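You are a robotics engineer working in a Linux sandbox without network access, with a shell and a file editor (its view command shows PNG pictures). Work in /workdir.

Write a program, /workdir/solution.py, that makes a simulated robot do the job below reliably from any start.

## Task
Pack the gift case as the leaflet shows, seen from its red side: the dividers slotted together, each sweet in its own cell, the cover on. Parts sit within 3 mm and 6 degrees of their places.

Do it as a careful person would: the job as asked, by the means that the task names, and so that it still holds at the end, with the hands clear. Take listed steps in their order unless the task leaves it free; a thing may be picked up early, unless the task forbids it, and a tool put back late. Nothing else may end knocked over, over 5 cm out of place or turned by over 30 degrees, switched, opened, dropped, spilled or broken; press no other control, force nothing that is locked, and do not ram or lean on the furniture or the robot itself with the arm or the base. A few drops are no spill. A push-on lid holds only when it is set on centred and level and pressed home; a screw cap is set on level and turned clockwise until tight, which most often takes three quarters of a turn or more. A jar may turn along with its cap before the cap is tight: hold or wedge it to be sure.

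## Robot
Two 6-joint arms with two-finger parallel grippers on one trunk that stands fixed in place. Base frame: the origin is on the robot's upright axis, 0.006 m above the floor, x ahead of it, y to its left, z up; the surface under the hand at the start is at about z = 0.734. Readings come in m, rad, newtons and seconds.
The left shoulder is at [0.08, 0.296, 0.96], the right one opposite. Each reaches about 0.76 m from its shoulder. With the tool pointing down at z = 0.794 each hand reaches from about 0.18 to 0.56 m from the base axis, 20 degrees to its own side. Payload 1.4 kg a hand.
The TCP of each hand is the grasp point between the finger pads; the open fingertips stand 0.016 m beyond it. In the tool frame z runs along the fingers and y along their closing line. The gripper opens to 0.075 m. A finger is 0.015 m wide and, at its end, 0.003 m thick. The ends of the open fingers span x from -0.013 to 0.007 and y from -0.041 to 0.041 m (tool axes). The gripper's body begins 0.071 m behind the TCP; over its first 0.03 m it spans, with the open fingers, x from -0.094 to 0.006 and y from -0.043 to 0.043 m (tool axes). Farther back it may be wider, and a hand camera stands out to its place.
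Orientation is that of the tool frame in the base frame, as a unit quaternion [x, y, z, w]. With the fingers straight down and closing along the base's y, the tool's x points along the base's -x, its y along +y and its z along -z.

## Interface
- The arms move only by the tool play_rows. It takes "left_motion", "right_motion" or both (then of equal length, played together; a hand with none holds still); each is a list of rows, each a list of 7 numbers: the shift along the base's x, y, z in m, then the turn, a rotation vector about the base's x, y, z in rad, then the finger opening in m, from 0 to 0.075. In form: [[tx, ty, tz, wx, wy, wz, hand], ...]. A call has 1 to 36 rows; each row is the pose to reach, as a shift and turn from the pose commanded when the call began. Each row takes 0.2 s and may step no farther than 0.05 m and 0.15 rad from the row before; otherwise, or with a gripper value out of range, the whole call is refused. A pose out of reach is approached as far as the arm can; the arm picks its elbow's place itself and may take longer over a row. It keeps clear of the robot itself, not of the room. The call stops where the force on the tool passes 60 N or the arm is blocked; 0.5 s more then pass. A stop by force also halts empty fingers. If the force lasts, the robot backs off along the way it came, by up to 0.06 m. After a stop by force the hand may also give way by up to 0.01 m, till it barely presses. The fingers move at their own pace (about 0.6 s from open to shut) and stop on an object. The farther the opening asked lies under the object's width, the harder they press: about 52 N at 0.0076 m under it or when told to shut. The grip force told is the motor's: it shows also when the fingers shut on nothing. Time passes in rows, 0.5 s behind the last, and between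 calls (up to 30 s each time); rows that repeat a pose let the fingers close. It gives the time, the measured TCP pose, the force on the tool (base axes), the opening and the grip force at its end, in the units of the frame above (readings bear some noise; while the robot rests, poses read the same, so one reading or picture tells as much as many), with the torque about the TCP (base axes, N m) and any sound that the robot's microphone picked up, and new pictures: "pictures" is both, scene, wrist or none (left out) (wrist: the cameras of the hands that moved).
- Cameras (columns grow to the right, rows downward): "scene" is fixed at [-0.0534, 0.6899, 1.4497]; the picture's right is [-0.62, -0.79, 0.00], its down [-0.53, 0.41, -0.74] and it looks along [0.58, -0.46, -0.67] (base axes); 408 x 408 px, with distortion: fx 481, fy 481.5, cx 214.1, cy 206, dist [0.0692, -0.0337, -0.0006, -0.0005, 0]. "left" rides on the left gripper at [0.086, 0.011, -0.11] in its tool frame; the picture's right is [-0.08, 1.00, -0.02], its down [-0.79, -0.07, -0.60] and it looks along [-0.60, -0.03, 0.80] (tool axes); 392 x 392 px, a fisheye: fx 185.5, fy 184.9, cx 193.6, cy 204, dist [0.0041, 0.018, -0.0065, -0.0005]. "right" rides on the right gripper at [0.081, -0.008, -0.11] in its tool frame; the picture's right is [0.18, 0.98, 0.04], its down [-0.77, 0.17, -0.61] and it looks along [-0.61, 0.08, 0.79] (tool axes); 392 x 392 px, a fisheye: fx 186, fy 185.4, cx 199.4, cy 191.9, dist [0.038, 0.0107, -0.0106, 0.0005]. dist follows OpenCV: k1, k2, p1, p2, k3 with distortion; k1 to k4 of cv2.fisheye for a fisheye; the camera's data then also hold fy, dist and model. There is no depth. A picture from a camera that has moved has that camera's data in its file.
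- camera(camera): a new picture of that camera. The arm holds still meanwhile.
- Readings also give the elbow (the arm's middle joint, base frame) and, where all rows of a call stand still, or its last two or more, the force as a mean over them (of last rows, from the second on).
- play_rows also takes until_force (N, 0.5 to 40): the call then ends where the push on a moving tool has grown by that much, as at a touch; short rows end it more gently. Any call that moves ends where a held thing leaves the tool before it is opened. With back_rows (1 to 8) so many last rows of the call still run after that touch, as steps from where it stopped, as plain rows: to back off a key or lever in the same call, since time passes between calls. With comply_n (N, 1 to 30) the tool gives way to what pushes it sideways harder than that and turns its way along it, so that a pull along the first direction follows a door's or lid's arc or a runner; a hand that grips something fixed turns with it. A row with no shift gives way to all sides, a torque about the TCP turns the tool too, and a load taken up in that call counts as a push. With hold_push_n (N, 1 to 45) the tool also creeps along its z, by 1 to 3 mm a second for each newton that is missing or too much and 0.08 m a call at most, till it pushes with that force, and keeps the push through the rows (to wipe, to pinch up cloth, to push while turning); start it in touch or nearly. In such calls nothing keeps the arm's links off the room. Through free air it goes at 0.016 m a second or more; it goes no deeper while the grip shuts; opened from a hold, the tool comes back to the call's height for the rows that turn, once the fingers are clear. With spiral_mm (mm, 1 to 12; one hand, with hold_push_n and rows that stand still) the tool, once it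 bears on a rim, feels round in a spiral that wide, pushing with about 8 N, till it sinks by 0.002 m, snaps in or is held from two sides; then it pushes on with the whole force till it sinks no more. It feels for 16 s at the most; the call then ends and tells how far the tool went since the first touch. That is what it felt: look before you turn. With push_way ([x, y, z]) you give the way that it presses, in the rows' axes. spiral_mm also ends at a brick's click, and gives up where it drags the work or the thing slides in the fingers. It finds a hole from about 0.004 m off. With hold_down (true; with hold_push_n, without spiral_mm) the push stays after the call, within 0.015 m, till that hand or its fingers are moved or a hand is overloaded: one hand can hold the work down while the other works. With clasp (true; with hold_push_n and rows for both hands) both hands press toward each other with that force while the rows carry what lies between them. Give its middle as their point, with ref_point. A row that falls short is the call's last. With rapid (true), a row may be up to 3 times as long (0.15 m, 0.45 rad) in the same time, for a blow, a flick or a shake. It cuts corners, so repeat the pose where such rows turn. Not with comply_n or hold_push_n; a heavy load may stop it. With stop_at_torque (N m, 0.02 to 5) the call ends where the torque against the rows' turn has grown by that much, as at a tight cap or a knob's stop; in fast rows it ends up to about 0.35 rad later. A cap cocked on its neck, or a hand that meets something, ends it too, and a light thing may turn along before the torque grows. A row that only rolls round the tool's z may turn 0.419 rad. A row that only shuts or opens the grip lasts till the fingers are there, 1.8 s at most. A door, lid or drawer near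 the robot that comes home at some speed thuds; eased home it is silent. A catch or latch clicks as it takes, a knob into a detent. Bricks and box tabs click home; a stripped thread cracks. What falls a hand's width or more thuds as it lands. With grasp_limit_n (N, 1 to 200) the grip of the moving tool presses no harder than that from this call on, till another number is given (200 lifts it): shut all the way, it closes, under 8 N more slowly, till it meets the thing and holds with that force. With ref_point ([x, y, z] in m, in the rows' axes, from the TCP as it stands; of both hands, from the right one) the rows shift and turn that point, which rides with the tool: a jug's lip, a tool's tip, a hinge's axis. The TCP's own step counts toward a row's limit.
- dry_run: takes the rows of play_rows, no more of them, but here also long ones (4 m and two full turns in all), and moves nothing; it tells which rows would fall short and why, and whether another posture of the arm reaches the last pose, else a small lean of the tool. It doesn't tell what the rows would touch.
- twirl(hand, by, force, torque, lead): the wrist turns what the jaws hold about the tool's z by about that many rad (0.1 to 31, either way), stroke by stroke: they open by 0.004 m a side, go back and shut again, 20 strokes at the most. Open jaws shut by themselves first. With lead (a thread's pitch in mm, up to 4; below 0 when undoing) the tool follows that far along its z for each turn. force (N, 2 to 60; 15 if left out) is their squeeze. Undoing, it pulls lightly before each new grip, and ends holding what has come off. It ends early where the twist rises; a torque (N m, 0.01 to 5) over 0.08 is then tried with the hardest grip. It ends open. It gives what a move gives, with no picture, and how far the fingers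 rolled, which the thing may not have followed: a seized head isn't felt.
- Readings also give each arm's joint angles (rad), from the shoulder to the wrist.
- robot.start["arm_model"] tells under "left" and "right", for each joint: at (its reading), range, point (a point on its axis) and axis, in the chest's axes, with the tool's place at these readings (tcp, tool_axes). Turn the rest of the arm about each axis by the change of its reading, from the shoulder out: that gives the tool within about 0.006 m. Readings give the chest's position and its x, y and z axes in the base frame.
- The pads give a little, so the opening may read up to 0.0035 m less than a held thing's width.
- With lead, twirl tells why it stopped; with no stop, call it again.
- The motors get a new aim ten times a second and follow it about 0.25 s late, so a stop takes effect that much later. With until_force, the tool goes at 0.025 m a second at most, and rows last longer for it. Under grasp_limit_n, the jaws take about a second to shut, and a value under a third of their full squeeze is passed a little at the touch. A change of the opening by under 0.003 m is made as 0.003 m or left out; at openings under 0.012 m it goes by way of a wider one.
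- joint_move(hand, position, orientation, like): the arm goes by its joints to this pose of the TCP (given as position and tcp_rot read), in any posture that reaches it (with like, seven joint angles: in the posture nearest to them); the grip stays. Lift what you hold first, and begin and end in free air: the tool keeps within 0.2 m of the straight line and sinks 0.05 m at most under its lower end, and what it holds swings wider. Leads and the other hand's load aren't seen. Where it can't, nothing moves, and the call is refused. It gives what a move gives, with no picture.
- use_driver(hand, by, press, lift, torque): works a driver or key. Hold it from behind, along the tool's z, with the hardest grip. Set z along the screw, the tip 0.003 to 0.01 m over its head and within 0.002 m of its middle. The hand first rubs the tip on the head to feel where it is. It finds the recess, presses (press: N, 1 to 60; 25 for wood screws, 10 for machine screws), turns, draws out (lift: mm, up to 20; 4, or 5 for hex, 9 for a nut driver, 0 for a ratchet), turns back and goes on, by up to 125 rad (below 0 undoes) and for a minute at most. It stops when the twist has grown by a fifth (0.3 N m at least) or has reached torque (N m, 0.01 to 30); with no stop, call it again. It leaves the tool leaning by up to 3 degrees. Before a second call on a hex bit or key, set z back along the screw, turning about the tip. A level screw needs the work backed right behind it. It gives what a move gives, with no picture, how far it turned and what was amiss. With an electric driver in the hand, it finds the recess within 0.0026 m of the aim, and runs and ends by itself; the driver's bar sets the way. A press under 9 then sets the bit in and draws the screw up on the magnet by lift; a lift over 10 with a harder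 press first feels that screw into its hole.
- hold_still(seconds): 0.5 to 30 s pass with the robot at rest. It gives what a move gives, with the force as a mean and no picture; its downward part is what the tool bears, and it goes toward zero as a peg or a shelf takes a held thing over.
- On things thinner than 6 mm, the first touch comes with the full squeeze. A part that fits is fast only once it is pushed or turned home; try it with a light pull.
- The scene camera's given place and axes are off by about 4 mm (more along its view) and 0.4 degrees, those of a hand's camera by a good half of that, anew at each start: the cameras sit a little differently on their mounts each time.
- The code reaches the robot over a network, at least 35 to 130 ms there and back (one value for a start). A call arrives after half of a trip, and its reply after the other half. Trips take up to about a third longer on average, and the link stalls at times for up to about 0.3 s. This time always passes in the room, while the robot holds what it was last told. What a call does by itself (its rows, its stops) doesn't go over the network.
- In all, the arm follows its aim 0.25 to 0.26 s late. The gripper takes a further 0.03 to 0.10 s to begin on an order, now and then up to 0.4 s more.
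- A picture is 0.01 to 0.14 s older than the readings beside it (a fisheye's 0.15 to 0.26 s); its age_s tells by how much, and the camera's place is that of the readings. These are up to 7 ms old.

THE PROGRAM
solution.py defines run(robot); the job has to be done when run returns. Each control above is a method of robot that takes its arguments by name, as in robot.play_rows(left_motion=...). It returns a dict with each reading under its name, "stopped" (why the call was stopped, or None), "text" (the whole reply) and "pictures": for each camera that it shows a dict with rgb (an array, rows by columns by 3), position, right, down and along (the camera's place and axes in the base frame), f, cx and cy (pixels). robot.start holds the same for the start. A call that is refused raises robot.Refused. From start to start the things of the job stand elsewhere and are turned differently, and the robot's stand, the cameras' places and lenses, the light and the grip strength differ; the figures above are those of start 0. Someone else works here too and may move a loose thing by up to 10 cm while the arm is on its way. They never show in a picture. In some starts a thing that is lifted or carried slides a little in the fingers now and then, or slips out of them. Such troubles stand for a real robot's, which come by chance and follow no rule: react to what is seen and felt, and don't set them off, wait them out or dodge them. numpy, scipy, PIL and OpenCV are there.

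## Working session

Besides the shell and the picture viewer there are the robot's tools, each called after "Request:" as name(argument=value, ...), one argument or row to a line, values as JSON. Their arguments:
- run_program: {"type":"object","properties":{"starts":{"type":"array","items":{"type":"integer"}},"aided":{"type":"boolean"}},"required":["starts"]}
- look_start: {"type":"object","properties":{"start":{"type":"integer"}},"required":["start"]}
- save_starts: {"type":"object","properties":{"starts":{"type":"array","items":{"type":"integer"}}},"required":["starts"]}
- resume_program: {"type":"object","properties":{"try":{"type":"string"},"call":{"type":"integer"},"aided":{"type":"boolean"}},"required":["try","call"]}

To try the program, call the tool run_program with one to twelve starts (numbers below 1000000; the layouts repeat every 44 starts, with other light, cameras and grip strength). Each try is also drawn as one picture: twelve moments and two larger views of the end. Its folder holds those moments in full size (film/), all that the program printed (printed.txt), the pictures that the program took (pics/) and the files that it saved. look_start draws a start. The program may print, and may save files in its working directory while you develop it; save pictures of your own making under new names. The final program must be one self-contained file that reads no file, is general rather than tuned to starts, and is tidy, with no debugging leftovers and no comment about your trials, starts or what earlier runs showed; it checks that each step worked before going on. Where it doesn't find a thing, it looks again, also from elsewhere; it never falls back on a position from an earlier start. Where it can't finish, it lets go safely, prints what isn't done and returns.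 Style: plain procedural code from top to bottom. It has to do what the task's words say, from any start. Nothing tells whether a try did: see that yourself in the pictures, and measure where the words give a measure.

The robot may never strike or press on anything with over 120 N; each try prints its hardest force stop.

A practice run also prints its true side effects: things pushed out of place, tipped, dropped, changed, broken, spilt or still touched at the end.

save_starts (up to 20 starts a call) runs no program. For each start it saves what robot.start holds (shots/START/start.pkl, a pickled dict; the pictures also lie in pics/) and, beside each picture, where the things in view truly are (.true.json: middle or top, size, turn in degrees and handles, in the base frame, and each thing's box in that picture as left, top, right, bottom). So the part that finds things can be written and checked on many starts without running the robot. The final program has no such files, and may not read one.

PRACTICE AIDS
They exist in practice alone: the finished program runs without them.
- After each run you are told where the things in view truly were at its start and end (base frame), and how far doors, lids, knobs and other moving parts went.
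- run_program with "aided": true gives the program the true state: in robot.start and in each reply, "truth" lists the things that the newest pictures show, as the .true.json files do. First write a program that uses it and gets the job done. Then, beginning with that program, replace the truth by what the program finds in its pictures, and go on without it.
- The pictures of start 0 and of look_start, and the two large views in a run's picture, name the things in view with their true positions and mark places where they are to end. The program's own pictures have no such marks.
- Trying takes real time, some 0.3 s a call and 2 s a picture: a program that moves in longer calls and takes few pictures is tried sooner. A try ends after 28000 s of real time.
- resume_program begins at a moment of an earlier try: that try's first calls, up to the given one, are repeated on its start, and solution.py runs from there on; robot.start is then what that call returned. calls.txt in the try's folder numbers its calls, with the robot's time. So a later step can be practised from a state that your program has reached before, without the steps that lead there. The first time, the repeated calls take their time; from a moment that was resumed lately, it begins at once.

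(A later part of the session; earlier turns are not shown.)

```bash
cd /workdir && cat src/70_dividers.py
```

```text
# ---------------------------------------------------------------- dividers

def plan_divider(job, source, seat):
    """Chooses hand and grip so that both places are within reach with as little lean of the divider as can be.

    The grip is near an end: the middle folds, and can catch on a finger.
    """
    pitch, offset, side, lean = np.meshgrid(np.arange(-20, 36, 5) * DEG, np.array([-54, 54]) * mm(job),
                                            [0, np.pi], np.arange(-24, 25) * DEG, indexing="ij")
    hold = shift(offset, 0, DIVIDER_HEIGHT * mm(job) - 9 * MM) @ pointing(0, pitch) @ shift(z=-FINGERTIP)
    plans = []
    for hand in HANDS:
        costs = []
        for place, weight in ((source, 1.5), (seat, 1.0)):
            tools = place @ spin("z", side) @ spin("x", lean) @ hold
            room = np.min([joints_at(job, hand, shift(z=z) @ tools)[1] for z in (-0.005, 0.04)], 0)
            cost = weight * np.abs(lean) / DEG + 150 * np.maximum(0.02 - room, 0) + 1000 * (room < 0.005)
            cost += 5 * np.linalg.norm(tools[..., :3, 3] - job[hand]["links"]["root"], axis=-1) * (place is seat)
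            costs.append(cost.reshape(*cost.shape[:2], -1))
        total = costs[0].min(2) + costs[1].min(2) + np.abs(pitch[..., 0, 0] - 5 * DEG) / (20 * DEG)
        best = np.unravel_index(total.argmin(), total.shape)
        ways = [(side[best].flat[cost[best].argmin()], lean[best].flat[cost[best].argmin()]) for cost in costs]
        plans.append((total[best], hand, hold[best][0, 0], ways))
    cost, hand, hold, ways = min(plans, key=lambda plan: plan[0])
    DEBUG(job, "plan", hand, cost, SIX(hold), np.degrees(ways).ravel())
    if cost >= 1000:
        raise Trouble("a divider or its place is out of reach")
    return hand, hold, ways


def divider_leeway(along, across, up, roll, tilt, yaw):
    return np.diag(1 / np.r_[np.array([along, across, up]) * MM, np.array([roll, tilt, yaw]) * DEG] ** 2)


def in_jaws(held):
    """The nearest pose of a divider that lies flat between the fingers."""
    across = np.array([0, np.sign(held[1, 1]), 0])
    along = unit(held[:3, 0] * [1, 0, 1])
    return pose(np.c_[along, across, np.cross(along, across)], held[:3, 3] * [1, 0, 1])


def holds_sweets(job):
    return any(in_case(job, sweet["point"]) for sweet in job["sweets"])


def take_divider(job, hand, thing, source, lean, hold):
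    """Grips the divider that stands at source in the rack or case and lifts it; gives its pose in tool axes."""
    def grasp(height):
        return shift(z=height) @ on(job, thing, source) @ spin("x", lean) @ hold

    scene = rack_model(job) if thing == "rack" else case_model(job)
    opening = 0.013 if holds_sweets(job) else 0.02
    travel(job, hand, grasp(0.06), opening=opening)
    if not locate(job, look(job, hand), thing, scene):
        return None
    glide(job, hand, [grasp(0.02)])
    if not locate(job, look(job, hand), thing, scene):
        return None
    glide(job, hand, [grasp(0)], 0.005)
    steer(job, hand, grasp(0), (1.5 * MM, 1 * MM, 0.8 * DEG))
    if not seize(job, hand, 200, 1 * MM, 4.5 * MM):
        slacken(job, hand)
        let_go(job, hand, opening)
        return None
    locate(job, look(job, hand), thing, scene)
    held = in_jaws(inverse(tool_pose(job, hand)) @ on(job, thing, source))
    glide(job, hand, [grasp(0.012)], 0.002)
    glide(job, hand, [grasp(0.06)])
    return held


def watch_divider(job, hand, material, model, held):
    """Looks at the divider in the hand and at the case under it; gives its pose in tool axes, or None if it is gone."""
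    if not job[hand]["holding"]:
        return None
    view = look(job, hand)
    fit = fit_held(job, view, model, in_jaws(held), divider_leeway(2, 0.4, 0.6, 0.4, 0.4, 0.4))
    held = fit["pose"] if fit["share"] > 0.3 else held
    job[hand]["load"] = [carry(held, corners * mm(job)) for corners, _ in divider_solids(material)]
    locate(job, past_load(job, view), "case", case_model(job))
    return held


def fitting(job, hand, material, held, seat, lean):
    """What the steps of an insertion have in common. Its x axis points to the end of the divider that goes in first."""
    pivot = shift(z=DIVIDER_HEIGHT / 2 * mm(job) * (material == GOLD))
    fits = [{"hand": hand, "half": DIVIDER_LENGTH[material] / 2 * mm(job), "lean": pivot @ spin("x", way * lean) @ inverse(pivot),
             "seat": on(job, "case", seat) @ spin("z", angle), "held": held @ spin("z", angle), "trim": 0.0}
            for way, angle in ((1, 0), (-1, np.pi))]
    rooms = [joints_at(job, hand, tool_for(fit, np.array([0, 0, 0, 15, 27]) * MM))[1] for fit in fits]
    gripped_behind = [inverse(fit["held"])[0, 3] < 0 for fit in fits]
    return fits[np.argmax(np.minimum(rooms, 0.008) + 0.001 * np.array(gripped_behind))]


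def tool_for(fit, offsets):
    """The tool pose for five offsets of a divider from its seat: along it, sideways at both ends, upward at both ends."""
    along, y1, y2, z1, z2 = np.moveaxis(offsets, -1, 0)
    tilts = spin("z", (y1 - y2) / 2 / fit["half"]) @ spin("y", (z2 - z1) / 2 / fit["half"]) @ fit["lean"]
    return fit["seat"] @ shift(along, (y1 + y2) / 2, (z1 + z2) / 2) @ tilts @ inverse(fit["held"])


def offsets_of(job, fit, joints=None):
    T = inverse(fit["seat"]) @ tool_pose(job, fit["hand"], joints) @ fit["held"]
    ends = T[..., :3, 3:] + T[..., :3, :1] * [fit["half"], -fit["half"]]
    return np.concatenate([T[..., :1, 3], ends[..., 1, :], ends[..., 2, :]], -1)


def work_in(job, fit, offsets, forces=(0, 0, 0, 0, 0), sway=(0, 0, 0, 0, 0)):
    """Aims at five offsets (mm), adds forces (N) along them and sways to and fro (mm); gives the offsets reached.

    Where friction leaves the part out of line, a sideways force is built up until it is in line again.
    """
    hand = fit["hand"]
    slopes = (offsets_of(job, fit, job[hand]["joints"] + 1e-5 * np.eye(6)) - offsets_of(job, fit)) / 1e-5
    swing = np.outer(np.interp(np.arange(25 if np.any(sway) else 1), [0, 6, 18, 24], [0, 1, -1, 0]), sway)
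    for run_up in (7, 3, 3, 3, 3, 3):
        pushes = forces + swing / 3 + fit["trim"] * np.array([0, 1, 1, 0, 0])
        path = joints_at(job, hand, tool_for(fit, (offsets + swing) * MM))[0] + pushes @ slopes.T / JOINT_STIFFNESS
        play(job, hand, np.r_[np.linspace(aimed_joints(job, hand), path[0], run_up)[1:-1], path])
        now, swing = offsets_of(job, fit) / MM, swing[:1]
        DEBUG(job, "now" if abs(now[1:3].mean()) < 1.8 else "  off", np.array(offsets), np.array(sway), fit["trim"], now)
        if abs(now[1:3].mean()) < 1.8:
            break
        fit["trim"] = np.clip(fit["trim"] - 0.06 * now[1:3].mean(), -2.5, 2.5)
    return now


def enter_grooves(job, fit, deeper=0):
    """Slides the leading end along the wall into its groove, then the other end over the rim into its own."""
    rim = (CASE_TOP - CASE_FLOOR) * mm(job) / MM
    low = rim - np.clip(0.7 / (abs(fit["lean"][2, 1]) + 0.01), 3, 9) - deeper
    work_in(job, fit, [-5, 0, 0, rim + 3, rim + 15])
    steer(job, fit["hand"], tool_for(fit, np.array([-5, 0, 0, low, rim + 6]) * MM), (1.5 * MM, 1 * MM, 0.6 * DEG), 4)
    DEBUG(job, "now", offsets_of(job, fit) / MM)
    for wide in (1.8, 2.4, 3):
        rode_over = work_in(job, fit, [0, 0, 0, low, rim + 5], [1.4, 0, 0, 0, 0], [0, wide, wide / 3, 0, 0])[0] > 7.5
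        if rode_over:
            return deeper < 5 and enter_grooves(job, fit, deeper + 2.5)
        if work_in(job, fit, [0.5, 0, 0, low, rim - 3], [0.8, 0, 0, 0, -1], [0, 0, wide, 0, 0])[3:].max() < rim - 2.5:
            return True
    return False


def enter_notches(job, fit):
    """Slides the tilted divider lengthwise until it straddles the two below it, then sideways into their notches."""
    top = DIVIDER_HEIGHT * mm(job) / MM
    work_in(job, fit, [-3, 0, 0, top + 4, top + 14])
    steer(job, fit["hand"], tool_for(fit, np.array([-3, 0, 0, top - 3, top + 7]) * MM), (1.5 * MM, 1.5 * MM, 0.6 * DEG), 3)
    DEBUG(job, "now", offsets_of(job, fit) / MM)
    for wide in (2, 3, 4, 5):
        now = work_in(job, fit, [0, 0, 0, top - 8, top], [0.5, 0, 0, -1.2, -0.6], [wide, 0, 0, 0, 0])
        if now[3:].mean() < top - 4.5:
            break
    else:
        return False
    for sway in ((2.5, 2.5), (5, 3), (3, 5), (6, 6)):
        now = work_in(job, fit, [0, 0, 0, top / 2 - 5, top / 2 - 1], [0.5, 0, 0, -1, -1], [0, *sway, 0, 0])
        if now[3:].mean() < top / 2 - 4.5:
            return True
    return False


def push_home(job, fit):
    """Pushes a divider down as far as its lean allows, and tells whether it then stands in line with its seat."""
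    goal = max((CASE_TOP - CASE_FLOOR) * mm(job) / MM - 1 / (abs(fit["lean"][2, 1]) + 0.01), 0)
    now = offsets_of(job, fit) / MM
    for wide in (0, 0, 1, 1, 2, 3):
        level = max(now[3:].mean() - 7, goal)
        now = work_in(job, fit, [0, 0, 0, level, level], [0, 0, 0, -1, -1], [wide / 2, wide, wide, 0, 0])
        if now[3:].max() < goal + 2 and abs(now[1:3]).max() < 3.5:
            return True
    return False


def divider_in(job, view, slot):
    """The material of the divider in a slot of the rack, or None: its top shows, or it hides the slot's dark line."""
    def looks(y, z, x=range(-75, 76, 5)):
        points = carry(place, box(x, y, [z]) * mm(job))
        return np.median(sample(view["looks"], pixels(job, view, points)).reshape(len(x), len(y), 3), 0)

    place = on(job, "rack", slot_pose(slot))
    red, blue, bright = (looks(range(-3, 4), DIVIDER_HEIGHT) - looks([0], RACK_SEAT, (-96, -93, 93, 96))).T
    slanting = abs(unit(carry(inverse(place), eye_pose(job, view)[:3, 3])[1:])[0]) > 0.45
    hidden = slanting and looks((-5, 5), RACK_SEAT)[:, 2].min() - looks((-1, 0, 1), RACK_SEAT)[:, 2].min() < 0.35
    return GREEN if red.min() < -0.33 else GOLD if hidden or np.minimum(-blue, bright - blue).max() > 0.15 else None


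def spot_rack(job, hand, swing):
    """Finds the rack afresh and reads which divider stands in each slot. Tells whether it was about where it should be."""
    expected, slots = thing_pose(job, "rack")[:3, 3], range(len(RACK_SLOTS))
    view = look_at(job, hand, expected, 0.22, swing, 24)
    job["racked"] = dict.fromkeys(slots, OTHER)
    if not find(job, [view], "rack", rack_model(job), centre=expected, reach=0.13):
        find(job, look_round(job), "rack", rack_model(job))
        return False
    job["racked"] = {slot: divider_in(job, view, slot) for slot in slots if divider_in(job, view, slot)}
    DEBUG(job, "slots", job["racked"])
    return np.linalg.norm(thing_pose(job, "rack")[:3, 3] - expected) < 0.04


def inspect_divider(job, hand, material, seat, distance):
    """Looks along a seat, then across it; gives the pose in the case (mm) of the divider at or near it, or None."""
    round_it = [(corners, OTHER if own == OTHER else ANYTHING) for corners, own in placed(case_and_contents(job), inverse(seat))]
    model = make_model(divider_solids(material) + round_it, 2, ANYTHING)
    way = carry(inverse(on(job, "case", seat)), job[hand]["links"]["root"])
    standing, stiffness = seat, divider_leeway(1, 4, 6, 4, 3, 2)
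    for angle, slant in ((0, 20), (np.pi / 2, 44)):
        swing = np.clip(wrap(angle - np.arctan2(way[1], way[0]), np.pi), -1, 1)
        view = look_at(job, hand, on(job, "case", seat)[:3, 3], distance, swing, slant)
        locate(job, view, "case", case_model(job))
        fit = fit_held(job, view, model, inverse(tool_pose(job, hand)) @ on(job, "case", standing), stiffness)
        standing, stiffness = within(job, "case", tool_pose(job, hand) @ fit["pose"]), stiffness + fit["information"] / 8
        DEBUG(job, "inspect", fit["share"], to_six(inverse(seat) @ standing) * [1, 1, 1, 57, 57, 57], REL(["divider"]))
    return standing if fit["share"] > 0.45 else None


def is_home(job, seat, standing):
    """Whether a divider is down in its seat. Between sweets it shows less clearly."""
    ends = box((-80, 80), [0], [DIVIDER_HEIGHT / 2])
    return abs(carry(inverse(seat) @ standing, ends) - ends).max() < (8 if holds_sweets(job) else 3)


def insert_divider(job, hand, material, held, seat, lean):
    """Carries a divider to the case and works it in. One that had to be held leaning drops home when it is let go."""
    model = make_model(divider_solids(material), 2, ANYTHING)
    travel(job, hand, on(job, "case", seat) @ shift(z=0.06) @ spin("x", lean) @ inverse(held))
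    for attempt in range(10):
        glide(job, hand, [on(job, "case", seat) @ shift(z=0.036) @ spin("x", lean) @ inverse(held)], 0.003)
        held = watch_divider(job, hand, material, model, held)
        if held is None:
            break
        DEBUG(job, "try")
        fit = fitting(job, hand, material, held, seat, lean)
        entered = enter_grooves(job, fit) if material == GREEN else enter_notches(job, fit)
        DEBUG(job, "result", entered, REL(["divider"]))
        if entered and push_home(job, fit):
            break
    slacken(job, hand)
    let_go(job, hand, 0.013)


def pack_divider(job, number):
    """Slots a divider in. Once it has left the rack, it is looked for in the case first, and set right if need be."""
    material, seat = DIVIDER_SEATS[number]
    taken = number in job["packed"]
    job["packed"].discard(number)
    needed = sum(DIVIDER_SEATS[k][0] == material for k in range(len(DIVIDER_SEATS)) if k not in job["packed"])
    hand = plan_divider(job, on(job, "rack", slot_pose(1)), on(job, "case", seat))[0]
    for attempt in range(10):
        thing, source = "case", inspect_divider(job, hand, material, seat, 0.17 + 0.02 * (attempt % 3)) if taken else None
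        if source is None:
            spotted = spot_rack(job, hand, (0, 0.6, -0.6)[attempt % 3])
            slots = [slot for slot in job["racked"] if spotted and job["racked"][slot] == material]
            if len(slots) < (needed if taken else 1):
                continue
            job["visited"].append(min(slots, key=job["visited"].count))
            thing, source = "rack", slot_pose(job["visited"][-1])
        elif is_home(job, seat, source):
            job["packed"].add(number)
            return
        hand, hold, ((side, lean), (seat_side, seat_lean)) = plan_divider(job, on(job, thing, source), on(job, "case", seat))
        make_way(job, hand)
        held = take_divider(job, hand, thing, source @ spin("z", side), lean, hold)
        if held is not None:
            taken = True
            insert_divider(job, hand, material, held, seat @ spin("z", seat_side), seat_lean)
    raise Trouble("a divider could not be found, taken or slotted in")
```

Request:
run_program(
  starts=[3,6,23,12,13,15,16,17,19,22,26,28],
  aided=true,
)

```text
start 3: the program ran to its end; ended at 1337 s after 778 calls; force stops 0; side effects: none; picture: runs/048_start3/film.png
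truly, at the start (base frame, m): green divider middle [0.315, -0.249, 0.752], turned -82.0 degrees; gold divider middle [0.373, -0.241, 0.751], turned -82.0 degrees; green divider middle [0.344, -0.245, 0.752], turned -82.0 degrees; gold divider middle [0.401, -0.237, 0.751], turned -82.0 degrees; beehive sweet middle [0.418, 0.184, 0.755], turned -136.0 degrees; punch cake middle [0.482, 0.314, 0.753], turned -31.0 degrees; jam biscuit middle [0.462, 0.15, 0.751], turned -119.0 degrees; rum ball middle [0.423, 0.244, 0.754], turned -83.0 degrees; marzipan dome middle [0.429, 0.338, 0.754], turned 172.0 degrees; punch cake middle [0.326, 0.217, 0.753], turned 101.0 degrees; jam biscuit middle [0.528, 0.305, 0.751], turned 27.0 degrees; rum ball middle [0.51, 0.212, 0.754], turned 169.0 degrees; beehive sweet middle [0.373, 0.304, 0.755], turned -172.0 degrees; clear cover middle [0.622, -0.302, 0.759], turned -61.0 degrees; divider rack middle [0.358, -0.243, 0.742], turned -82.0 degrees; sweets tray middle [0.439, 0.254, 0.74], turned -117.0 degrees
truly, at the end (base frame, m): green divider middle [0.544, -0.025, 0.751], turned 89.0 degrees; gold divider middle [0.517, 0.001, 0.751], turned 179.0 degrees; green divider middle [0.49, -0.025, 0.751], turned -91.0 degrees; gold divider middle [0.517, -0.053, 0.75], turned 179.0 degrees; beehive sweet middle [0.573, 0.027, 0.755], turned -157.0 degrees; punch cake middle [0.517, -0.079, 0.754], turned -69.0 degrees; jam biscuit middle [0.571, -0.081, 0.752], turned -141.0 degrees; rum ball middle [0.519, 0.029, 0.755], turned -121.0 degrees; marzipan dome middle [0.517, -0.026, 0.754], turned 119.0 degrees; punch cake middle [0.572, -0.027, 0.754], turned 72.0 degrees; jam biscuit middle [0.465, 0.029, 0.752], turned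 -19.0 degrees; rum ball middle [0.463, -0.024, 0.755], turned 132.0 degrees; beehive sweet middle [0.463, -0.079, 0.755], turned 144.0 degrees; clear cover middle [0.518, -0.027, 0.777], turned -1.0 degrees; divider rack middle [0.358, -0.243, 0.742], turned -82.0 degrees; sweets tray middle [0.439, 0.254, 0.74], turned -117.0 degrees

start 6: the program ran to its end; ended at 4075 s after 1315 calls; force stops 0; side effects: none; picture: runs/048_start6/film.png
truly, at the start (base frame, m): green divider middle [0.263, -0.219, 0.762], turned -81.0 degrees; gold divider middle [0.324, -0.209, 0.762], turned -81.0 degrees; green divider middle [0.294, -0.214, 0.762], turned -81.0 degrees; gold divider middle [0.355, -0.204, 0.762], turned -81.0 degrees; beehive sweet middle [0.504, 0.379, 0.765], turned 99.0 degrees; punch cake middle [0.584, 0.202, 0.763], turned -60.0 degrees; jam biscuit middle [0.42, 0.376, 0.761], turned -63.0 degrees; rum ball middle [0.562, 0.303, 0.764], turned -138.0 degrees; marzipan dome middle [0.586, 0.344, 0.764], turned 135.0 degrees; punch cake middle [0.489, 0.242, 0.763], turned 23.0 degrees; jam biscuit middle [0.411, 0.228, 0.761], turned -80.0 degrees; rum ball middle [0.411, 0.287, 0.764], turned -53.0 degrees; beehive sweet middle [0.497, 0.318, 0.765], turned 149.0 degrees; clear cover middle [0.505, -0.29, 0.769], turned -78.0 degrees; divider rack middle [0.309, -0.212, 0.751], turned -81.0 degrees; gift case middle [0.494, -0.006, 0.759], turned -96.0 degrees
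truly, at the end (base frame, m): green divider middle [0.546, -0.012, 0.762], turned -96.0 degrees; gold divider middle [0.533, 0.068, 0.774], turned 175.0 degrees; green divider middle [0.508, -0.009, 0.752], turned -74.0 degrees; gold divider middle [0.492, -0.035, 0.763], turned 174.0 degrees; beehive sweet middle [0.504, 0.379, 0.765], turned 99.0 degrees; punch cake middle [0.584, 0.202, 0.763], turned -60.0 degrees; jam biscuit middle [0.42, 0.376, 0.761], turned -63.0 degrees; rum ball middle [0.562, 0.303, 0.764], turned -138.0 degrees; marzipan dome middle [0.586, 0.344, 0.764], turned 135.0 degrees; punch cake middle [0.489, 0.242, 0.763], turned 23.0 degrees; jam biscuit middle [0.411, 0.228, 0.761], turned -80.0 degrees; rum ball middle [0.411, 0.287, 0.764], turned -53.0 degrees; beehive sweet middle [0.497, 0.318, 0.765], turned 149.0 degrees; clear cover middle [0.505, -0.29, 0.769], turned -78.0 degrees; divider rack middle [0.308, -0.212, 0.751], turned -81.0 degrees; sweets tray middle [0.502, 0.297, 0.749], turned -93.0 degrees
Stopped: a divider could not be found, taken or slotted in. Not done: gold divider, back row of sweets, middle row of sweets, front row of sweets, last check of the packing, cover.

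start 23: the program ran to its end; ended at 1383 s after 756 calls; force stops 0; side effects: none; picture: runs/048_start23/film.png
truly, at the start (base frame, m): green divider middle [0.349, -0.279, 0.754], turned -102.0 degrees; gold divider middle [0.405, -0.291, 0.754], turned -102.0 degrees; green divider middle [0.377, -0.285, 0.754], turned -102.0 degrees; gold divider middle [0.434, -0.297, 0.754], turned -102.0 degrees; beehive sweet middle [0.426, 0.185, 0.757], turned 141.0 degrees; punch cake middle [0.562, 0.189, 0.756], turned 30.0 degrees; jam biscuit middle [0.492, 0.192, 0.754], turned 51.0 degrees; rum ball middle [0.572, 0.127, 0.757], turned 51.0 degrees; marzipan dome middle [0.493, 0.135, 0.756], turned 163.0 degrees; punch cake middle [0.493, 0.237, 0.756], turned -73.0 degrees; jam biscuit middle [0.563, 0.239, 0.754], turned -99.0 degrees; rum ball middle [0.429, 0.122, 0.757], turned -87.0 degrees; beehive sweet middle [0.427, 0.239, 0.757], turned -10.0 degrees; clear cover middle [0.644, -0.335, 0.761], turned -78.0 degrees; divider rack middle [0.391, -0.288, 0.744], turned -102.0 degrees; sweets tray middle [0.505, 0.187, 0.743], turned -93.0 degrees
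truly, at the end (base frame, m): green divider middle [0.592, -0.074, 0.753], turned 86.0 degrees; gold divider middle [0.567, -0.045, 0.753], turned 175.0 degrees; green divider middle [0.538, -0.069, 0.753], turned 86.0 degrees; gold divider middle [0.563, -0.098, 0.753], turned 175.0 degrees; beehive sweet middle [0.623, -0.023, 0.758], turned 111.0 degrees; punch cake middle [0.562, -0.124, 0.756], turned 59.0 degrees; jam biscuit middle [0.615, -0.129, 0.754], turned -10.0 degrees; rum ball middle [0.512, -0.068, 0.757], turned 28.0 degrees; marzipan dome middle [0.565, -0.071, 0.757], turned 141.0 degrees; punch cake middle [0.619, -0.074, 0.756], turned -96.0 degrees; jam biscuit middle [0.517, -0.014, 0.754], turned -137.0 degrees; rum ball middle [0.57, -0.018, 0.757], turned -94.0 degrees; beehive sweet middle [0.508, -0.121, 0.758], turned -39.0 degrees; clear cover middle [0.566, -0.071, 0.779], turned -94.0 degrees; divider rack middle [0.39, -0.288, 0.744], turned -102.0 degrees

start 12: the program ran to its end; ended at 1324 s after 797 calls; force stops 0; side effects: none; picture: runs/048_start12/film.png
truly, at the start (base frame, m): green divider middle [0.322, -0.279, 0.765], turned -122.0 degrees; gold divider middle [0.375, -0.312, 0.765], turned -122.0 degrees; green divider middle [0.349, -0.296, 0.765], turned -122.0 degrees; gold divider middle [0.402, -0.329, 0.765], turned -122.0 degrees; beehive sweet middle [0.485, 0.295, 0.768], turned -38.0 degrees; punch cake middle [0.543, 0.261, 0.766], turned -90.0 degrees; jam biscuit middle [0.428, 0.278, 0.764], turned -28.0 degrees; rum ball middle [0.553, 0.154, 0.767], turned 143.0 degrees; marzipan dome middle [0.466, 0.132, 0.767], turned -11.0 degrees; punch cake middle [0.539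, 0.21, 0.766], turned 111.0 degrees; jam biscuit middle [0.41, 0.224, 0.764], turned 83.0 degrees; rum ball middle [0.398, 0.156, 0.767], turned -152.0 degrees; beehive sweet middle [0.465, 0.188, 0.768], turned 84.0 degrees; clear cover middle [0.567, -0.337, 0.773], turned -110.0 degrees; divider rack middle [0.362, -0.304, 0.754], turned -122.0 degrees; gift case middle [0.494, -0.047, 0.762], turned -97.0 degrees
truly, at the end (base frame, m): green divider middle [0.524, -0.051, 0.764], turned -97.0 degrees; gold divider middle [0.499, -0.018, 0.764], turned 173.0 degrees; green divider middle [0.466, -0.044, 0.764], turned -97.0 degrees; gold divider middle [0.492, -0.077, 0.764], turned 173.0 degrees; beehive sweet middle [0.561, 0.003, 0.769], turned -70.0 degrees; punch cake middle [0.554, -0.056, 0.767], turned -67.0 degrees; jam biscuit middle [0.444, 0.019, 0.765], turned -36.0 degrees; rum ball middle [0.437, -0.042, 0.768], turned 151.0 degrees; marzipan dome middle [0.495, -0.048, 0.768], turned -63.0 degrees; punch cake middle [0.488, -0.106, 0.767], turned 74.0 degrees; jam biscuit middle [0.547, -0.113, 0.765], turned 23.0 degrees; rum ball middle [0.503, 0.011, 0.768], turned -166.0 degrees; beehive sweet middle [0.43, -0.1, 0.769], turned 54.0 degrees; clear cover middle [0.494, -0.049, 0.792], turned -97.0 degrees; divider rack middle [0.361, -0.304, 0.754], turned -122.0 degrees; sweets tray middle [0.48, 0.206, 0.752], turned -94.0 degrees

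start 13: the program ran to its end; ended at 1119 s after 671 calls; force stops 0; side effects: none; picture: runs/048_start13/film.png
truly, at the start (base frame, m): green divider middle [0.348, -0.204, 0.753], turned -81.0 degrees; gold divider middle [0.411, -0.195, 0.753], turned -81.0 degrees; green divider middle [0.38, -0.2, 0.753], turned -81.0 degrees; gold divider middle [0.442, -0.19, 0.753], turned -81.0 degrees; beehive sweet middle [0.359, 0.371, 0.756], turned -24.0 degrees; punch cake middle [0.506, 0.266, 0.754], turned -22.0 degrees; jam biscuit middle [0.352, 0.425, 0.752], turned 172.0 degrees; rum ball middle [0.504, 0.371, 0.755], turned -128.0 degrees; marzipan dome middle [0.485, 0.429, 0.755], turned -153.0 degrees; punch cake middle [0.433, 0.264, 0.754], turned 72.0 degrees; jam biscuit middle [0.365, 0.281, 0.752], turned 166.0 degrees; rum ball middle [0.439, 0.407, 0.755], turned 94.0 degrees; beehive sweet middle [0.427, 0.336, 0.756], turned -115.0 degrees; clear cover middle [0.61, -0.142, 0.761], turned -79.0 degrees; divider rack middle [0.395, -0.197, 0.742], turned -81.0 degrees; gift case middle [0.505, 0.074, 0.75], turned -87.0 degrees
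truly, at the end (base frame, m): green divider middle [0.533, 0.076, 0.752], turned -87.0 degrees; gold divider middle [0.502, 0.104, 0.752], turned 3.0 degrees; green divider middle [0.474, 0.073, 0.752], turned -87.0 degrees; gold divider middle [0.504, 0.045, 0.752], turned -177.0 degrees; beehive sweet middle [0.449, 0.013, 0.757], turned -31.0 degrees; punch cake middle [0.562, 0.077, 0.755], turned -51.0 degrees; jam biscuit middle [0.442, 0.131, 0.753], turned 149.0 degrees; rum ball middle [0.5, 0.133, 0.756], turned -128.0 degrees; marzipan dome middle [0.503, 0.075, 0.756], turned -168.0 degrees; punch cake middle [0.507, 0.016, 0.755], turned 33.0 degrees; jam biscuit middle [0.565, 0.019, 0.753], turned 143.0 degrees; rum ball middle [0.445, 0.071, 0.756], turned 78.0 degrees; beehive sweet middle [0.559, 0.137, 0.757], turned -115.0 degrees; clear cover middle [0.503, 0.074, 0.781], turned -87.0 degrees; sweets tray middle [0.43, 0.355, 0.74], turned -93.0 degrees; divider rack middle [0.395, -0.197, 0.742], turned -81.0 degrees

start 15: the program ran to its end; ended at 1231 s after 631 calls; force stops 0; side effects: none; picture: runs/048_start15/film.png
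truly, at the start (base frame, m): green divider middle [0.363, -0.273, 0.762], turned -88.0 degrees; gold divider middle [0.424, -0.271, 0.762], turned -88.0 degrees; green divider middle [0.394, -0.272, 0.762], turned -88.0 degrees; gold divider middle [0.455, -0.27, 0.762], turned -88.0 degrees; beehive sweet middle [0.43, 0.308, 0.765], turned -108.0 degrees; punch cake middle [0.347, 0.308, 0.763], turned -161.0 degrees; jam biscuit middle [0.484, 0.208, 0.761], turned -138.0 degrees; rum ball middle [0.501, 0.264, 0.764], turned -82.0 degrees; marzipan dome middle [0.355, 0.196, 0.764], turned -114.0 degrees; punch cake middle [0.421, 0.189, 0.763], turned 148.0 degrees; jam biscuit middle [0.341, 0.248, 0.761], turned 158.0 degrees; rum ball middle [0.489, 0.343, 0.764], turned 18.0 degrees; beehive sweet middle [0.405, 0.249, 0.765], turned 20.0 degrees; clear cover middle [0.63, -0.309, 0.769], turned -81.0 degrees; divider rack middle [0.409, -0.271, 0.751], turned -88.0 degrees; gift case middle [0.533, -0.011, 0.759], turned -92.0 degrees
truly, at the end (base frame, m): green divider middle [0.563, -0.013, 0.761], turned 87.0 degrees; gold divider middle [0.535, 0.018, 0.761], turned 177.0 degrees; green divider middle [0.505, -0.009, 0.761], turned -93.0 degrees; gold divider middle [0.533, -0.039, 0.761], turned 176.0 degrees; beehive sweet middle [0.594, 0.043, 0.766], turned -138.0 degrees; punch cake middle [0.531, -0.069, 0.764], turned 117.0 degrees; jam biscuit middle [0.479, 0.05, 0.762], turned -131.0 degrees; rum ball middle [0.537, 0.047, 0.765], turned -81.0 degrees; marzipan dome middle [0.534, -0.011, 0.765], turned -136.0 degrees; punch cake middle [0.591, -0.013, 0.764], turned 88.0 degrees; jam biscuit middle [0.589, -0.071, 0.762], turned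 91.0 degrees; rum ball middle [0.477, -0.008, 0.765], turned 2.0 degrees; beehive sweet middle [0.473, -0.064, 0.766], turned -18.0 degrees; clear cover middle [0.534, -0.011, 0.789], turned -93.0 degrees; divider rack middle [0.407, -0.271, 0.751], turned -88.0 degrees; sweets tray middle [0.425, 0.255, 0.749], turned -85.0 degrees

start 16: the program ran to its end; ended at 3683 s after 1448 calls; force stops 0; side effects: none; picture: runs/048_start16/film.png
truly, at the start (base frame, m): green divider middle [0.301, -0.204, 0.75], turned -96.0 degrees; gold divider middle [0.361, -0.209, 0.75], turned -96.0 degrees; green divider middle [0.331, -0.206, 0.75], turned -96.0 degrees; gold divider middle [0.39, -0.212, 0.75], turned -96.0 degrees; beehive sweet middle [0.42, 0.403, 0.753], turned 17.0 degrees; punch cake middle [0.435, 0.283, 0.751], turned 60.0 degrees; jam biscuit middle [0.366, 0.408, 0.749], turned 9.0 degrees; rum ball middle [0.359, 0.264, 0.752], turned 25.0 degrees; marzipan dome middle [0.507, 0.242, 0.752], turned 111.0 degrees; punch cake middle [0.363, 0.346, 0.751], turned 147.0 degrees; jam biscuit middle [0.425, 0.342, 0.749], turned 96.0 degrees; rum ball middle [0.483, 0.376, 0.752], turned -142.0 degrees; beehive sweet middle [0.488, 0.32, 0.753], turned 28.0 degrees; clear cover middle [0.628, -0.275, 0.758], turned -79.0 degrees; divider rack middle [0.346, -0.208, 0.74], turned -96.0 degrees; sweets tray middle [0.431, 0.326, 0.738], turned -88.0 degrees
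truly, at the end (base frame, m): green divider middle [0.543, 0.03, 0.749], turned -93.0 degrees; gold divider middle [0.517, 0.059, 0.749], turned -2.0 degrees; green divider middle [0.482, 0.032, 0.749], turned -93.0 degrees; gold divider middle [0.514, 0.003, 0.749], turned 178.0 degrees; beehive sweet middle [0.573, 0.083, 0.754], turned -35.0 degrees; punch cake middle [0.57, 0.029, 0.753], turned 30.0 degrees; jam biscuit middle [0.462, 0.091, 0.751], turned -6.0 degrees; rum ball middle [0.518, 0.086, 0.754], turned -6.0 degrees; marzipan dome middle [0.515, 0.031, 0.753], turned 81.0 degrees; punch cake middle [0.512, -0.024, 0.753], turned 103.0 degrees; jam biscuit middle [0.568, -0.026, 0.751], turned 59.0 degrees; rum ball middle [0.461, 0.034, 0.754], turned 174.0 degrees; beehive sweet middle [0.457, -0.022, 0.754], turned -9.0 degrees; clear cover middle [0.515, 0.03, 0.776], turned -3.0 degrees; sweets tray middle [0.431, 0.326, 0.738], turned -88.0 degrees; divider rack middle [0.345, -0.208, 0.74], turned -96.0 degrees

start 17: the program ran to its end; ended at 445 s after 180 calls; force stops 0; side effects: none; picture: runs/048_start17/film.png
truly, at the start (base frame, m): green divider middle [0.245, -0.178, 0.746], turned -96.0 degrees; gold divider middle [0.301, -0.184, 0.746], turned -96.0 degrees; green divider middle [0.273, -0.181, 0.746], turned -96.0 degrees; gold divider middle [0.328, -0.187, 0.746], turned -96.0 degrees; beehive sweet middle [0.467, 0.269, 0.749], turned -122.0 degrees; punch cake middle [0.414, 0.18, 0.748], turned 109.0 degrees; jam biscuit middle [0.523, 0.172, 0.746], turned 149.0 degrees; rum ball middle [0.417, 0.312, 0.749], turned 74.0 degrees; marzipan dome middle [0.47, 0.139, 0.748], turned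 -60.0 degrees; punch cake middle [0.39, 0.258, 0.748], turned -7.0 degrees; jam biscuit middle [0.442, 0.232, 0.746], turned -57.0 degrees; rum ball middle [0.522, 0.244, 0.749], turned -165.0 degrees; beehive sweet middle [0.349, 0.194, 0.749], turned 66.0 degrees; clear cover middle [0.474, -0.371, 0.753], turned 155.0 degrees; divider rack middle [0.287, -0.182, 0.737], turned -96.0 degrees; sweets tray middle [0.457, 0.225, 0.735], turned -122.0 degrees
truly, at the end (base frame, m): green divider middle [0.584, -0.172, 0.741], turned 85.0 degrees; gold divider middle [0.301, -0.184, 0.746], turned -96.0 degrees; green divider middle [0.273, -0.181, 0.746], turned -96.0 degrees; gold divider middle [0.328, -0.187, 0.746], turned -96.0 degrees; jam biscuit middle [0.523, 0.172, 0.746], turned 149.0 degrees; marzipan dome middle [0.47, 0.139, 0.748], turned -60.0 degrees; beehive sweet middle [0.349, 0.194, 0.749], turned 66.0 degrees; clear cover middle [0.474, -0.371, 0.753], turned 155.0 degrees; divider rack middle [0.287, -0.182, 0.737], turned -96.0 degrees; sweets tray middle [0.457, 0.225, 0.735], turned -122.0 degrees
Stopped: a divider could not be found, taken or slotted in. Not done: green divider, green divider, gold divider, gold divider, back row of sweets, middle row of sweets, front row of sweets, last check of the packing, cover.

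start 19: the program ran to its end; ended at 5149 s after 1522 calls; force stops 0; side effects: none; picture: runs/048_start19/film.png
truly, at the start (base frame, m): green divider middle [0.343, -0.287, 0.766], turned -119.0 degrees; gold divider middle [0.398, -0.318, 0.766], turned -119.0 degrees; green divider middle [0.371, -0.302, 0.766], turned -119.0 degrees; gold divider middle [0.426, -0.333, 0.766], turned -119.0 degrees; beehive sweet middle [0.542, 0.154, 0.769], turned -74.0 degrees; punch cake middle [0.57, 0.261, 0.767], turned 129.0 degrees; jam biscuit middle [0.419, 0.327, 0.765], turned 53.0 degrees; rum ball middle [0.554, 0.307, 0.768], turned 139.0 degrees; marzipan dome middle [0.475, 0.25, 0.768], turned 39.0 degrees; punch cake middle [0.412, 0.259, 0.767], turned 23.0 degrees; jam biscuit middle [0.443, 0.162, 0.765], turned 113.0 degrees; rum ball middle [0.491, 0.338, 0.768], turned -111.0 degrees; beehive sweet middle [0.492, 0.151, 0.769], turned 38.0 degrees; clear cover middle [0.637, -0.335, 0.774], turned -118.0 degrees; divider rack middle [0.384, -0.31, 0.755], turned -119.0 degrees; gift case middle [0.516, -0.046, 0.763], turned -86.0 degrees
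truly, at the end (base frame, m): green divider middle [0.547, -0.044, 0.765], turned 94.0 degrees; gold divider middle [0.516, -0.018, 0.765], turned -174.0 degrees; green divider middle [0.489, -0.05, 0.765], turned -80.0 degrees; gold divider middle [0.52, -0.077, 0.774], turned -174.0 degrees; beehive sweet middle [0.542, 0.154, 0.769], turned -74.0 degrees; punch cake middle [0.57, 0.261, 0.767], turned 129.0 degrees; jam biscuit middle [0.419, 0.327, 0.765], turned 53.0 degrees; rum ball middle [0.554, 0.307, 0.768], turned 139.0 degrees; marzipan dome middle [0.475, 0.25, 0.768], turned 39.0 degrees; punch cake middle [0.412, 0.259, 0.767], turned 23.0 degrees; jam biscuit middle [0.443, 0.162, 0.765], turned 113.0 degrees; rum ball middle [0.491, 0.338, 0.768], turned -111.0 degrees; beehive sweet middle [0.492, 0.151, 0.769], turned 38.0 degrees; clear cover middle [0.637, -0.335, 0.774], turned -118.0 degrees; divider rack middle [0.383, -0.309, 0.755], turned -120.0 degrees; sweets tray middle [0.494, 0.244, 0.753], turned -91.0 degrees
Stopped: a divider could not be found, taken or slotted in. Not done: gold divider, back row of sweets, middle row of sweets, front row of sweets, last check of the packing, cover.

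start 22: the program ran to its end; ended at 1360 s after 798 calls; force stops 0; side effects: none; picture: runs/048_start22/film.png
truly, at the start (base frame, m): green divider middle [0.366, -0.257, 0.75], turned -80.0 degrees; gold divider middle [0.428, -0.246, 0.749], turned -80.0 degrees; green divider middle [0.397, -0.252, 0.75], turned -80.0 degrees; gold divider middle [0.459, -0.24, 0.749], turned -80.0 degrees; beehive sweet middle [0.483, 0.26, 0.753], turned 103.0 degrees; punch cake middle [0.38, 0.218, 0.751], turned -64.0 degrees; jam biscuit middle [0.491, 0.324, 0.749], turned -37.0 degrees; rum ball middle [0.546, 0.271, 0.752], turned -122.0 degrees; marzipan dome middle [0.447, 0.218, 0.752], turned 60.0 degrees; punch cake middle [0.41, 0.314, 0.751], turned 133.0 degrees; jam biscuit middle [0.517, 0.209, 0.749], turned -32.0 degrees; rum ball middle [0.561, 0.341, 0.752], turned -161.0 degrees; beehive sweet middle [0.454, 0.365, 0.753], turned 94.0 degrees; clear cover middle [0.636, -0.308, 0.757], turned -105.0 degrees; gift case middle [0.52, 0.001, 0.747], turned -90.0 degrees; divider rack middle [0.412, -0.249, 0.739], turned -80.0 degrees
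truly, at the end (base frame, m): green divider middle [0.55, 0.001, 0.748], turned 89.0 degrees; gold divider middle [0.521, 0.031, 0.748], turned 179.0 degrees; green divider middle [0.492, 0.002, 0.748], turned -91.0 degrees; gold divider middle [0.521, -0.027, 0.748], turned 179.0 degrees; beehive sweet middle [0.461, -0.056, 0.754], turned 58.0 degrees; punch cake middle [0.579, 0.002, 0.752], turned -125.0 degrees; jam biscuit middle [0.463, 0.061, 0.75], turned -45.0 degrees; rum ball middle [0.462, 0.002, 0.753], turned -122.0 degrees; marzipan dome middle [0.52, 0.002, 0.753], turned 30.0 degrees; punch cake middle [0.52, -0.056, 0.752], turned 89.0 degrees; jam biscuit middle [0.579, -0.057, 0.75], turned -16.0 degrees; rum ball middle [0.521, 0.06, 0.753], turned 147.0 degrees; beehive sweet middle [0.579, 0.059, 0.754], turned 49.0 degrees; clear cover middle [0.522, 0.003, 0.777], turned -90.0 degrees; divider rack middle [0.411, -0.249, 0.739], turned -79.0 degrees; sweets tray middle [0.479, 0.28, 0.737], turned -108.0 degrees

start 26: the program ran to its end; ended at 1941 s after 992 calls; force stops 0; side effects: none; picture: runs/048_start26/film.png
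truly, at the start (base frame, m): green divider middle [0.38, -0.344, 0.752], turned -93.0 degrees; gold divider middle [0.437, -0.347, 0.752], turned -93.0 degrees; green divider middle [0.408, -0.346, 0.752], turned -93.0 degrees; gold divider middle [0.465, -0.348, 0.752], turned -93.0 degrees; beehive sweet middle [0.478, 0.197, 0.755], turned -129.0 degrees; punch cake middle [0.478, 0.116, 0.754], turned -6.0 degrees; jam biscuit middle [0.469, 0.301, 0.752], turned 127.0 degrees; rum ball middle [0.529, 0.274, 0.755], turned -45.0 degrees; marzipan dome middle [0.525, 0.187, 0.754], turned 24.0 degrees; punch cake middle [0.425, 0.275, 0.754], turned 144.0 degrees; jam biscuit middle [0.388, 0.237, 0.752], turned 123.0 degrees; rum ball middle [0.412, 0.167, 0.755], turned 6.0 degrees; beehive sweet middle [0.568, 0.209, 0.755], turned 8.0 degrees; clear cover middle [0.601, -0.365, 0.759], turned -88.0 degrees; gift case middle [0.489, -0.085, 0.75], turned -92.0 degrees; divider rack middle [0.422, -0.346, 0.742], turned -93.0 degrees
truly, at the end (base frame, m): green divider middle [0.516, -0.086, 0.751], turned -92.0 degrees; gold divider middle [0.49, -0.058, 0.751], turned 177.0 degrees; green divider middle [0.463, -0.083, 0.751], turned -92.0 degrees; gold divider middle [0.488, -0.111, 0.751], turned 177.0 degrees; beehive sweet middle [0.545, -0.034, 0.756], turned -159.0 degrees; punch cake middle [0.542, -0.088, 0.754], turned -6.0 degrees; jam biscuit middle [0.439, -0.029, 0.752], turned 74.0 degrees; rum ball middle [0.438, -0.082, 0.755], turned -91.0 degrees; marzipan dome middle [0.49, -0.084, 0.755], turned -13.0 degrees; punch cake middle [0.487, -0.137, 0.754], turned 98.0 degrees; jam biscuit middle [0.539, -0.139, 0.752], turned 63.0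 degrees; rum ball middle [0.491, -0.032, 0.755], turned -9.0 degrees; beehive sweet middle [0.435, -0.135, 0.756], turned -31.0 degrees; clear cover middle [0.491, -0.084, 0.777], turned -92.0 degrees; divider rack middle [0.421, -0.346, 0.742], turned -94.0 degrees; sweets tray middle [0.477, 0.22, 0.741], turned -134.0 degrees

start 28: the program ran to its end; ended at 1242 s after 756 calls; force stops 0; side effects: none; picture: runs/048_start28/film.png
truly, at the start (base frame, m): green divider middle [0.358, -0.179, 0.765], turned -115.0 degrees; gold divider middle [0.412, -0.205, 0.765], turned -115.0 degrees; green divider middle [0.385, -0.192, 0.765], turned -115.0 degrees; gold divider middle [0.438, -0.218, 0.765], turned -115.0 degrees; beehive sweet middle [0.382, 0.405, 0.768], turned -178.0 degrees; punch cake middle [0.418, 0.351, 0.766], turned -105.0 degrees; jam biscuit middle [0.342, 0.301, 0.764], turned -117.0 degrees; rum ball middle [0.498, 0.36, 0.767], turned -59.0 degrees; marzipan dome middle [0.439, 0.423, 0.767], turned 46.0 degrees; punch cake middle [0.34, 0.357, 0.766], turned -155.0 degrees; jam biscuit middle [0.372, 0.223, 0.764], turned 122.0 degrees; rum ball middle [0.427, 0.277, 0.767], turned 109.0 degrees; beehive sweet middle [0.505, 0.283, 0.768], turned 178.0 degrees; clear cover middle [0.604, -0.185, 0.772], turned -87.0 degrees; sweets tray middle [0.421, 0.326, 0.753], turned -67.0 degrees; divider rack middle [0.398, -0.199, 0.755], turned -115.0 degrees
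truly, at the end (base frame, m): green divider middle [0.497, 0.03, 0.764], turned -85.0 degrees; gold divider middle [0.467, 0.056, 0.764], turned -175.0 degrees; green divider middle [0.442, 0.026, 0.764], turned -86.0 degrees; gold divider middle [0.472, 0.0, 0.764], turned -175.0 degrees; beehive sweet middle [0.521, 0.087, 0.769], turned 124.0 degrees; punch cake middle [0.474, -0.027, 0.767], turned -157.0 degrees; jam biscuit middle [0.411, 0.078, 0.765], turned -162.0 degrees; rum ball middle [0.415, 0.023, 0.768], turned -104.0 degrees; marzipan dome middle [0.47, 0.028, 0.768], turned -14.0 degrees; punch cake middle [0.525, 0.032, 0.767], turned 154.0 degrees; jam biscuit middle [0.529, -0.023, 0.765], turned 100.0 degrees; rum ball middle [0.465, 0.082, 0.768], turned 72.0 degrees; beehive sweet middle [0.419, -0.031, 0.769], turned 140.0 degrees; clear cover middle [0.47, 0.027, 0.791], turned -85.0 degrees; sweets tray middle [0.421, 0.326, 0.753], turned -67.0 degrees; divider rack middle [0.395, -0.198, 0.755], turned -117.0 degrees
```

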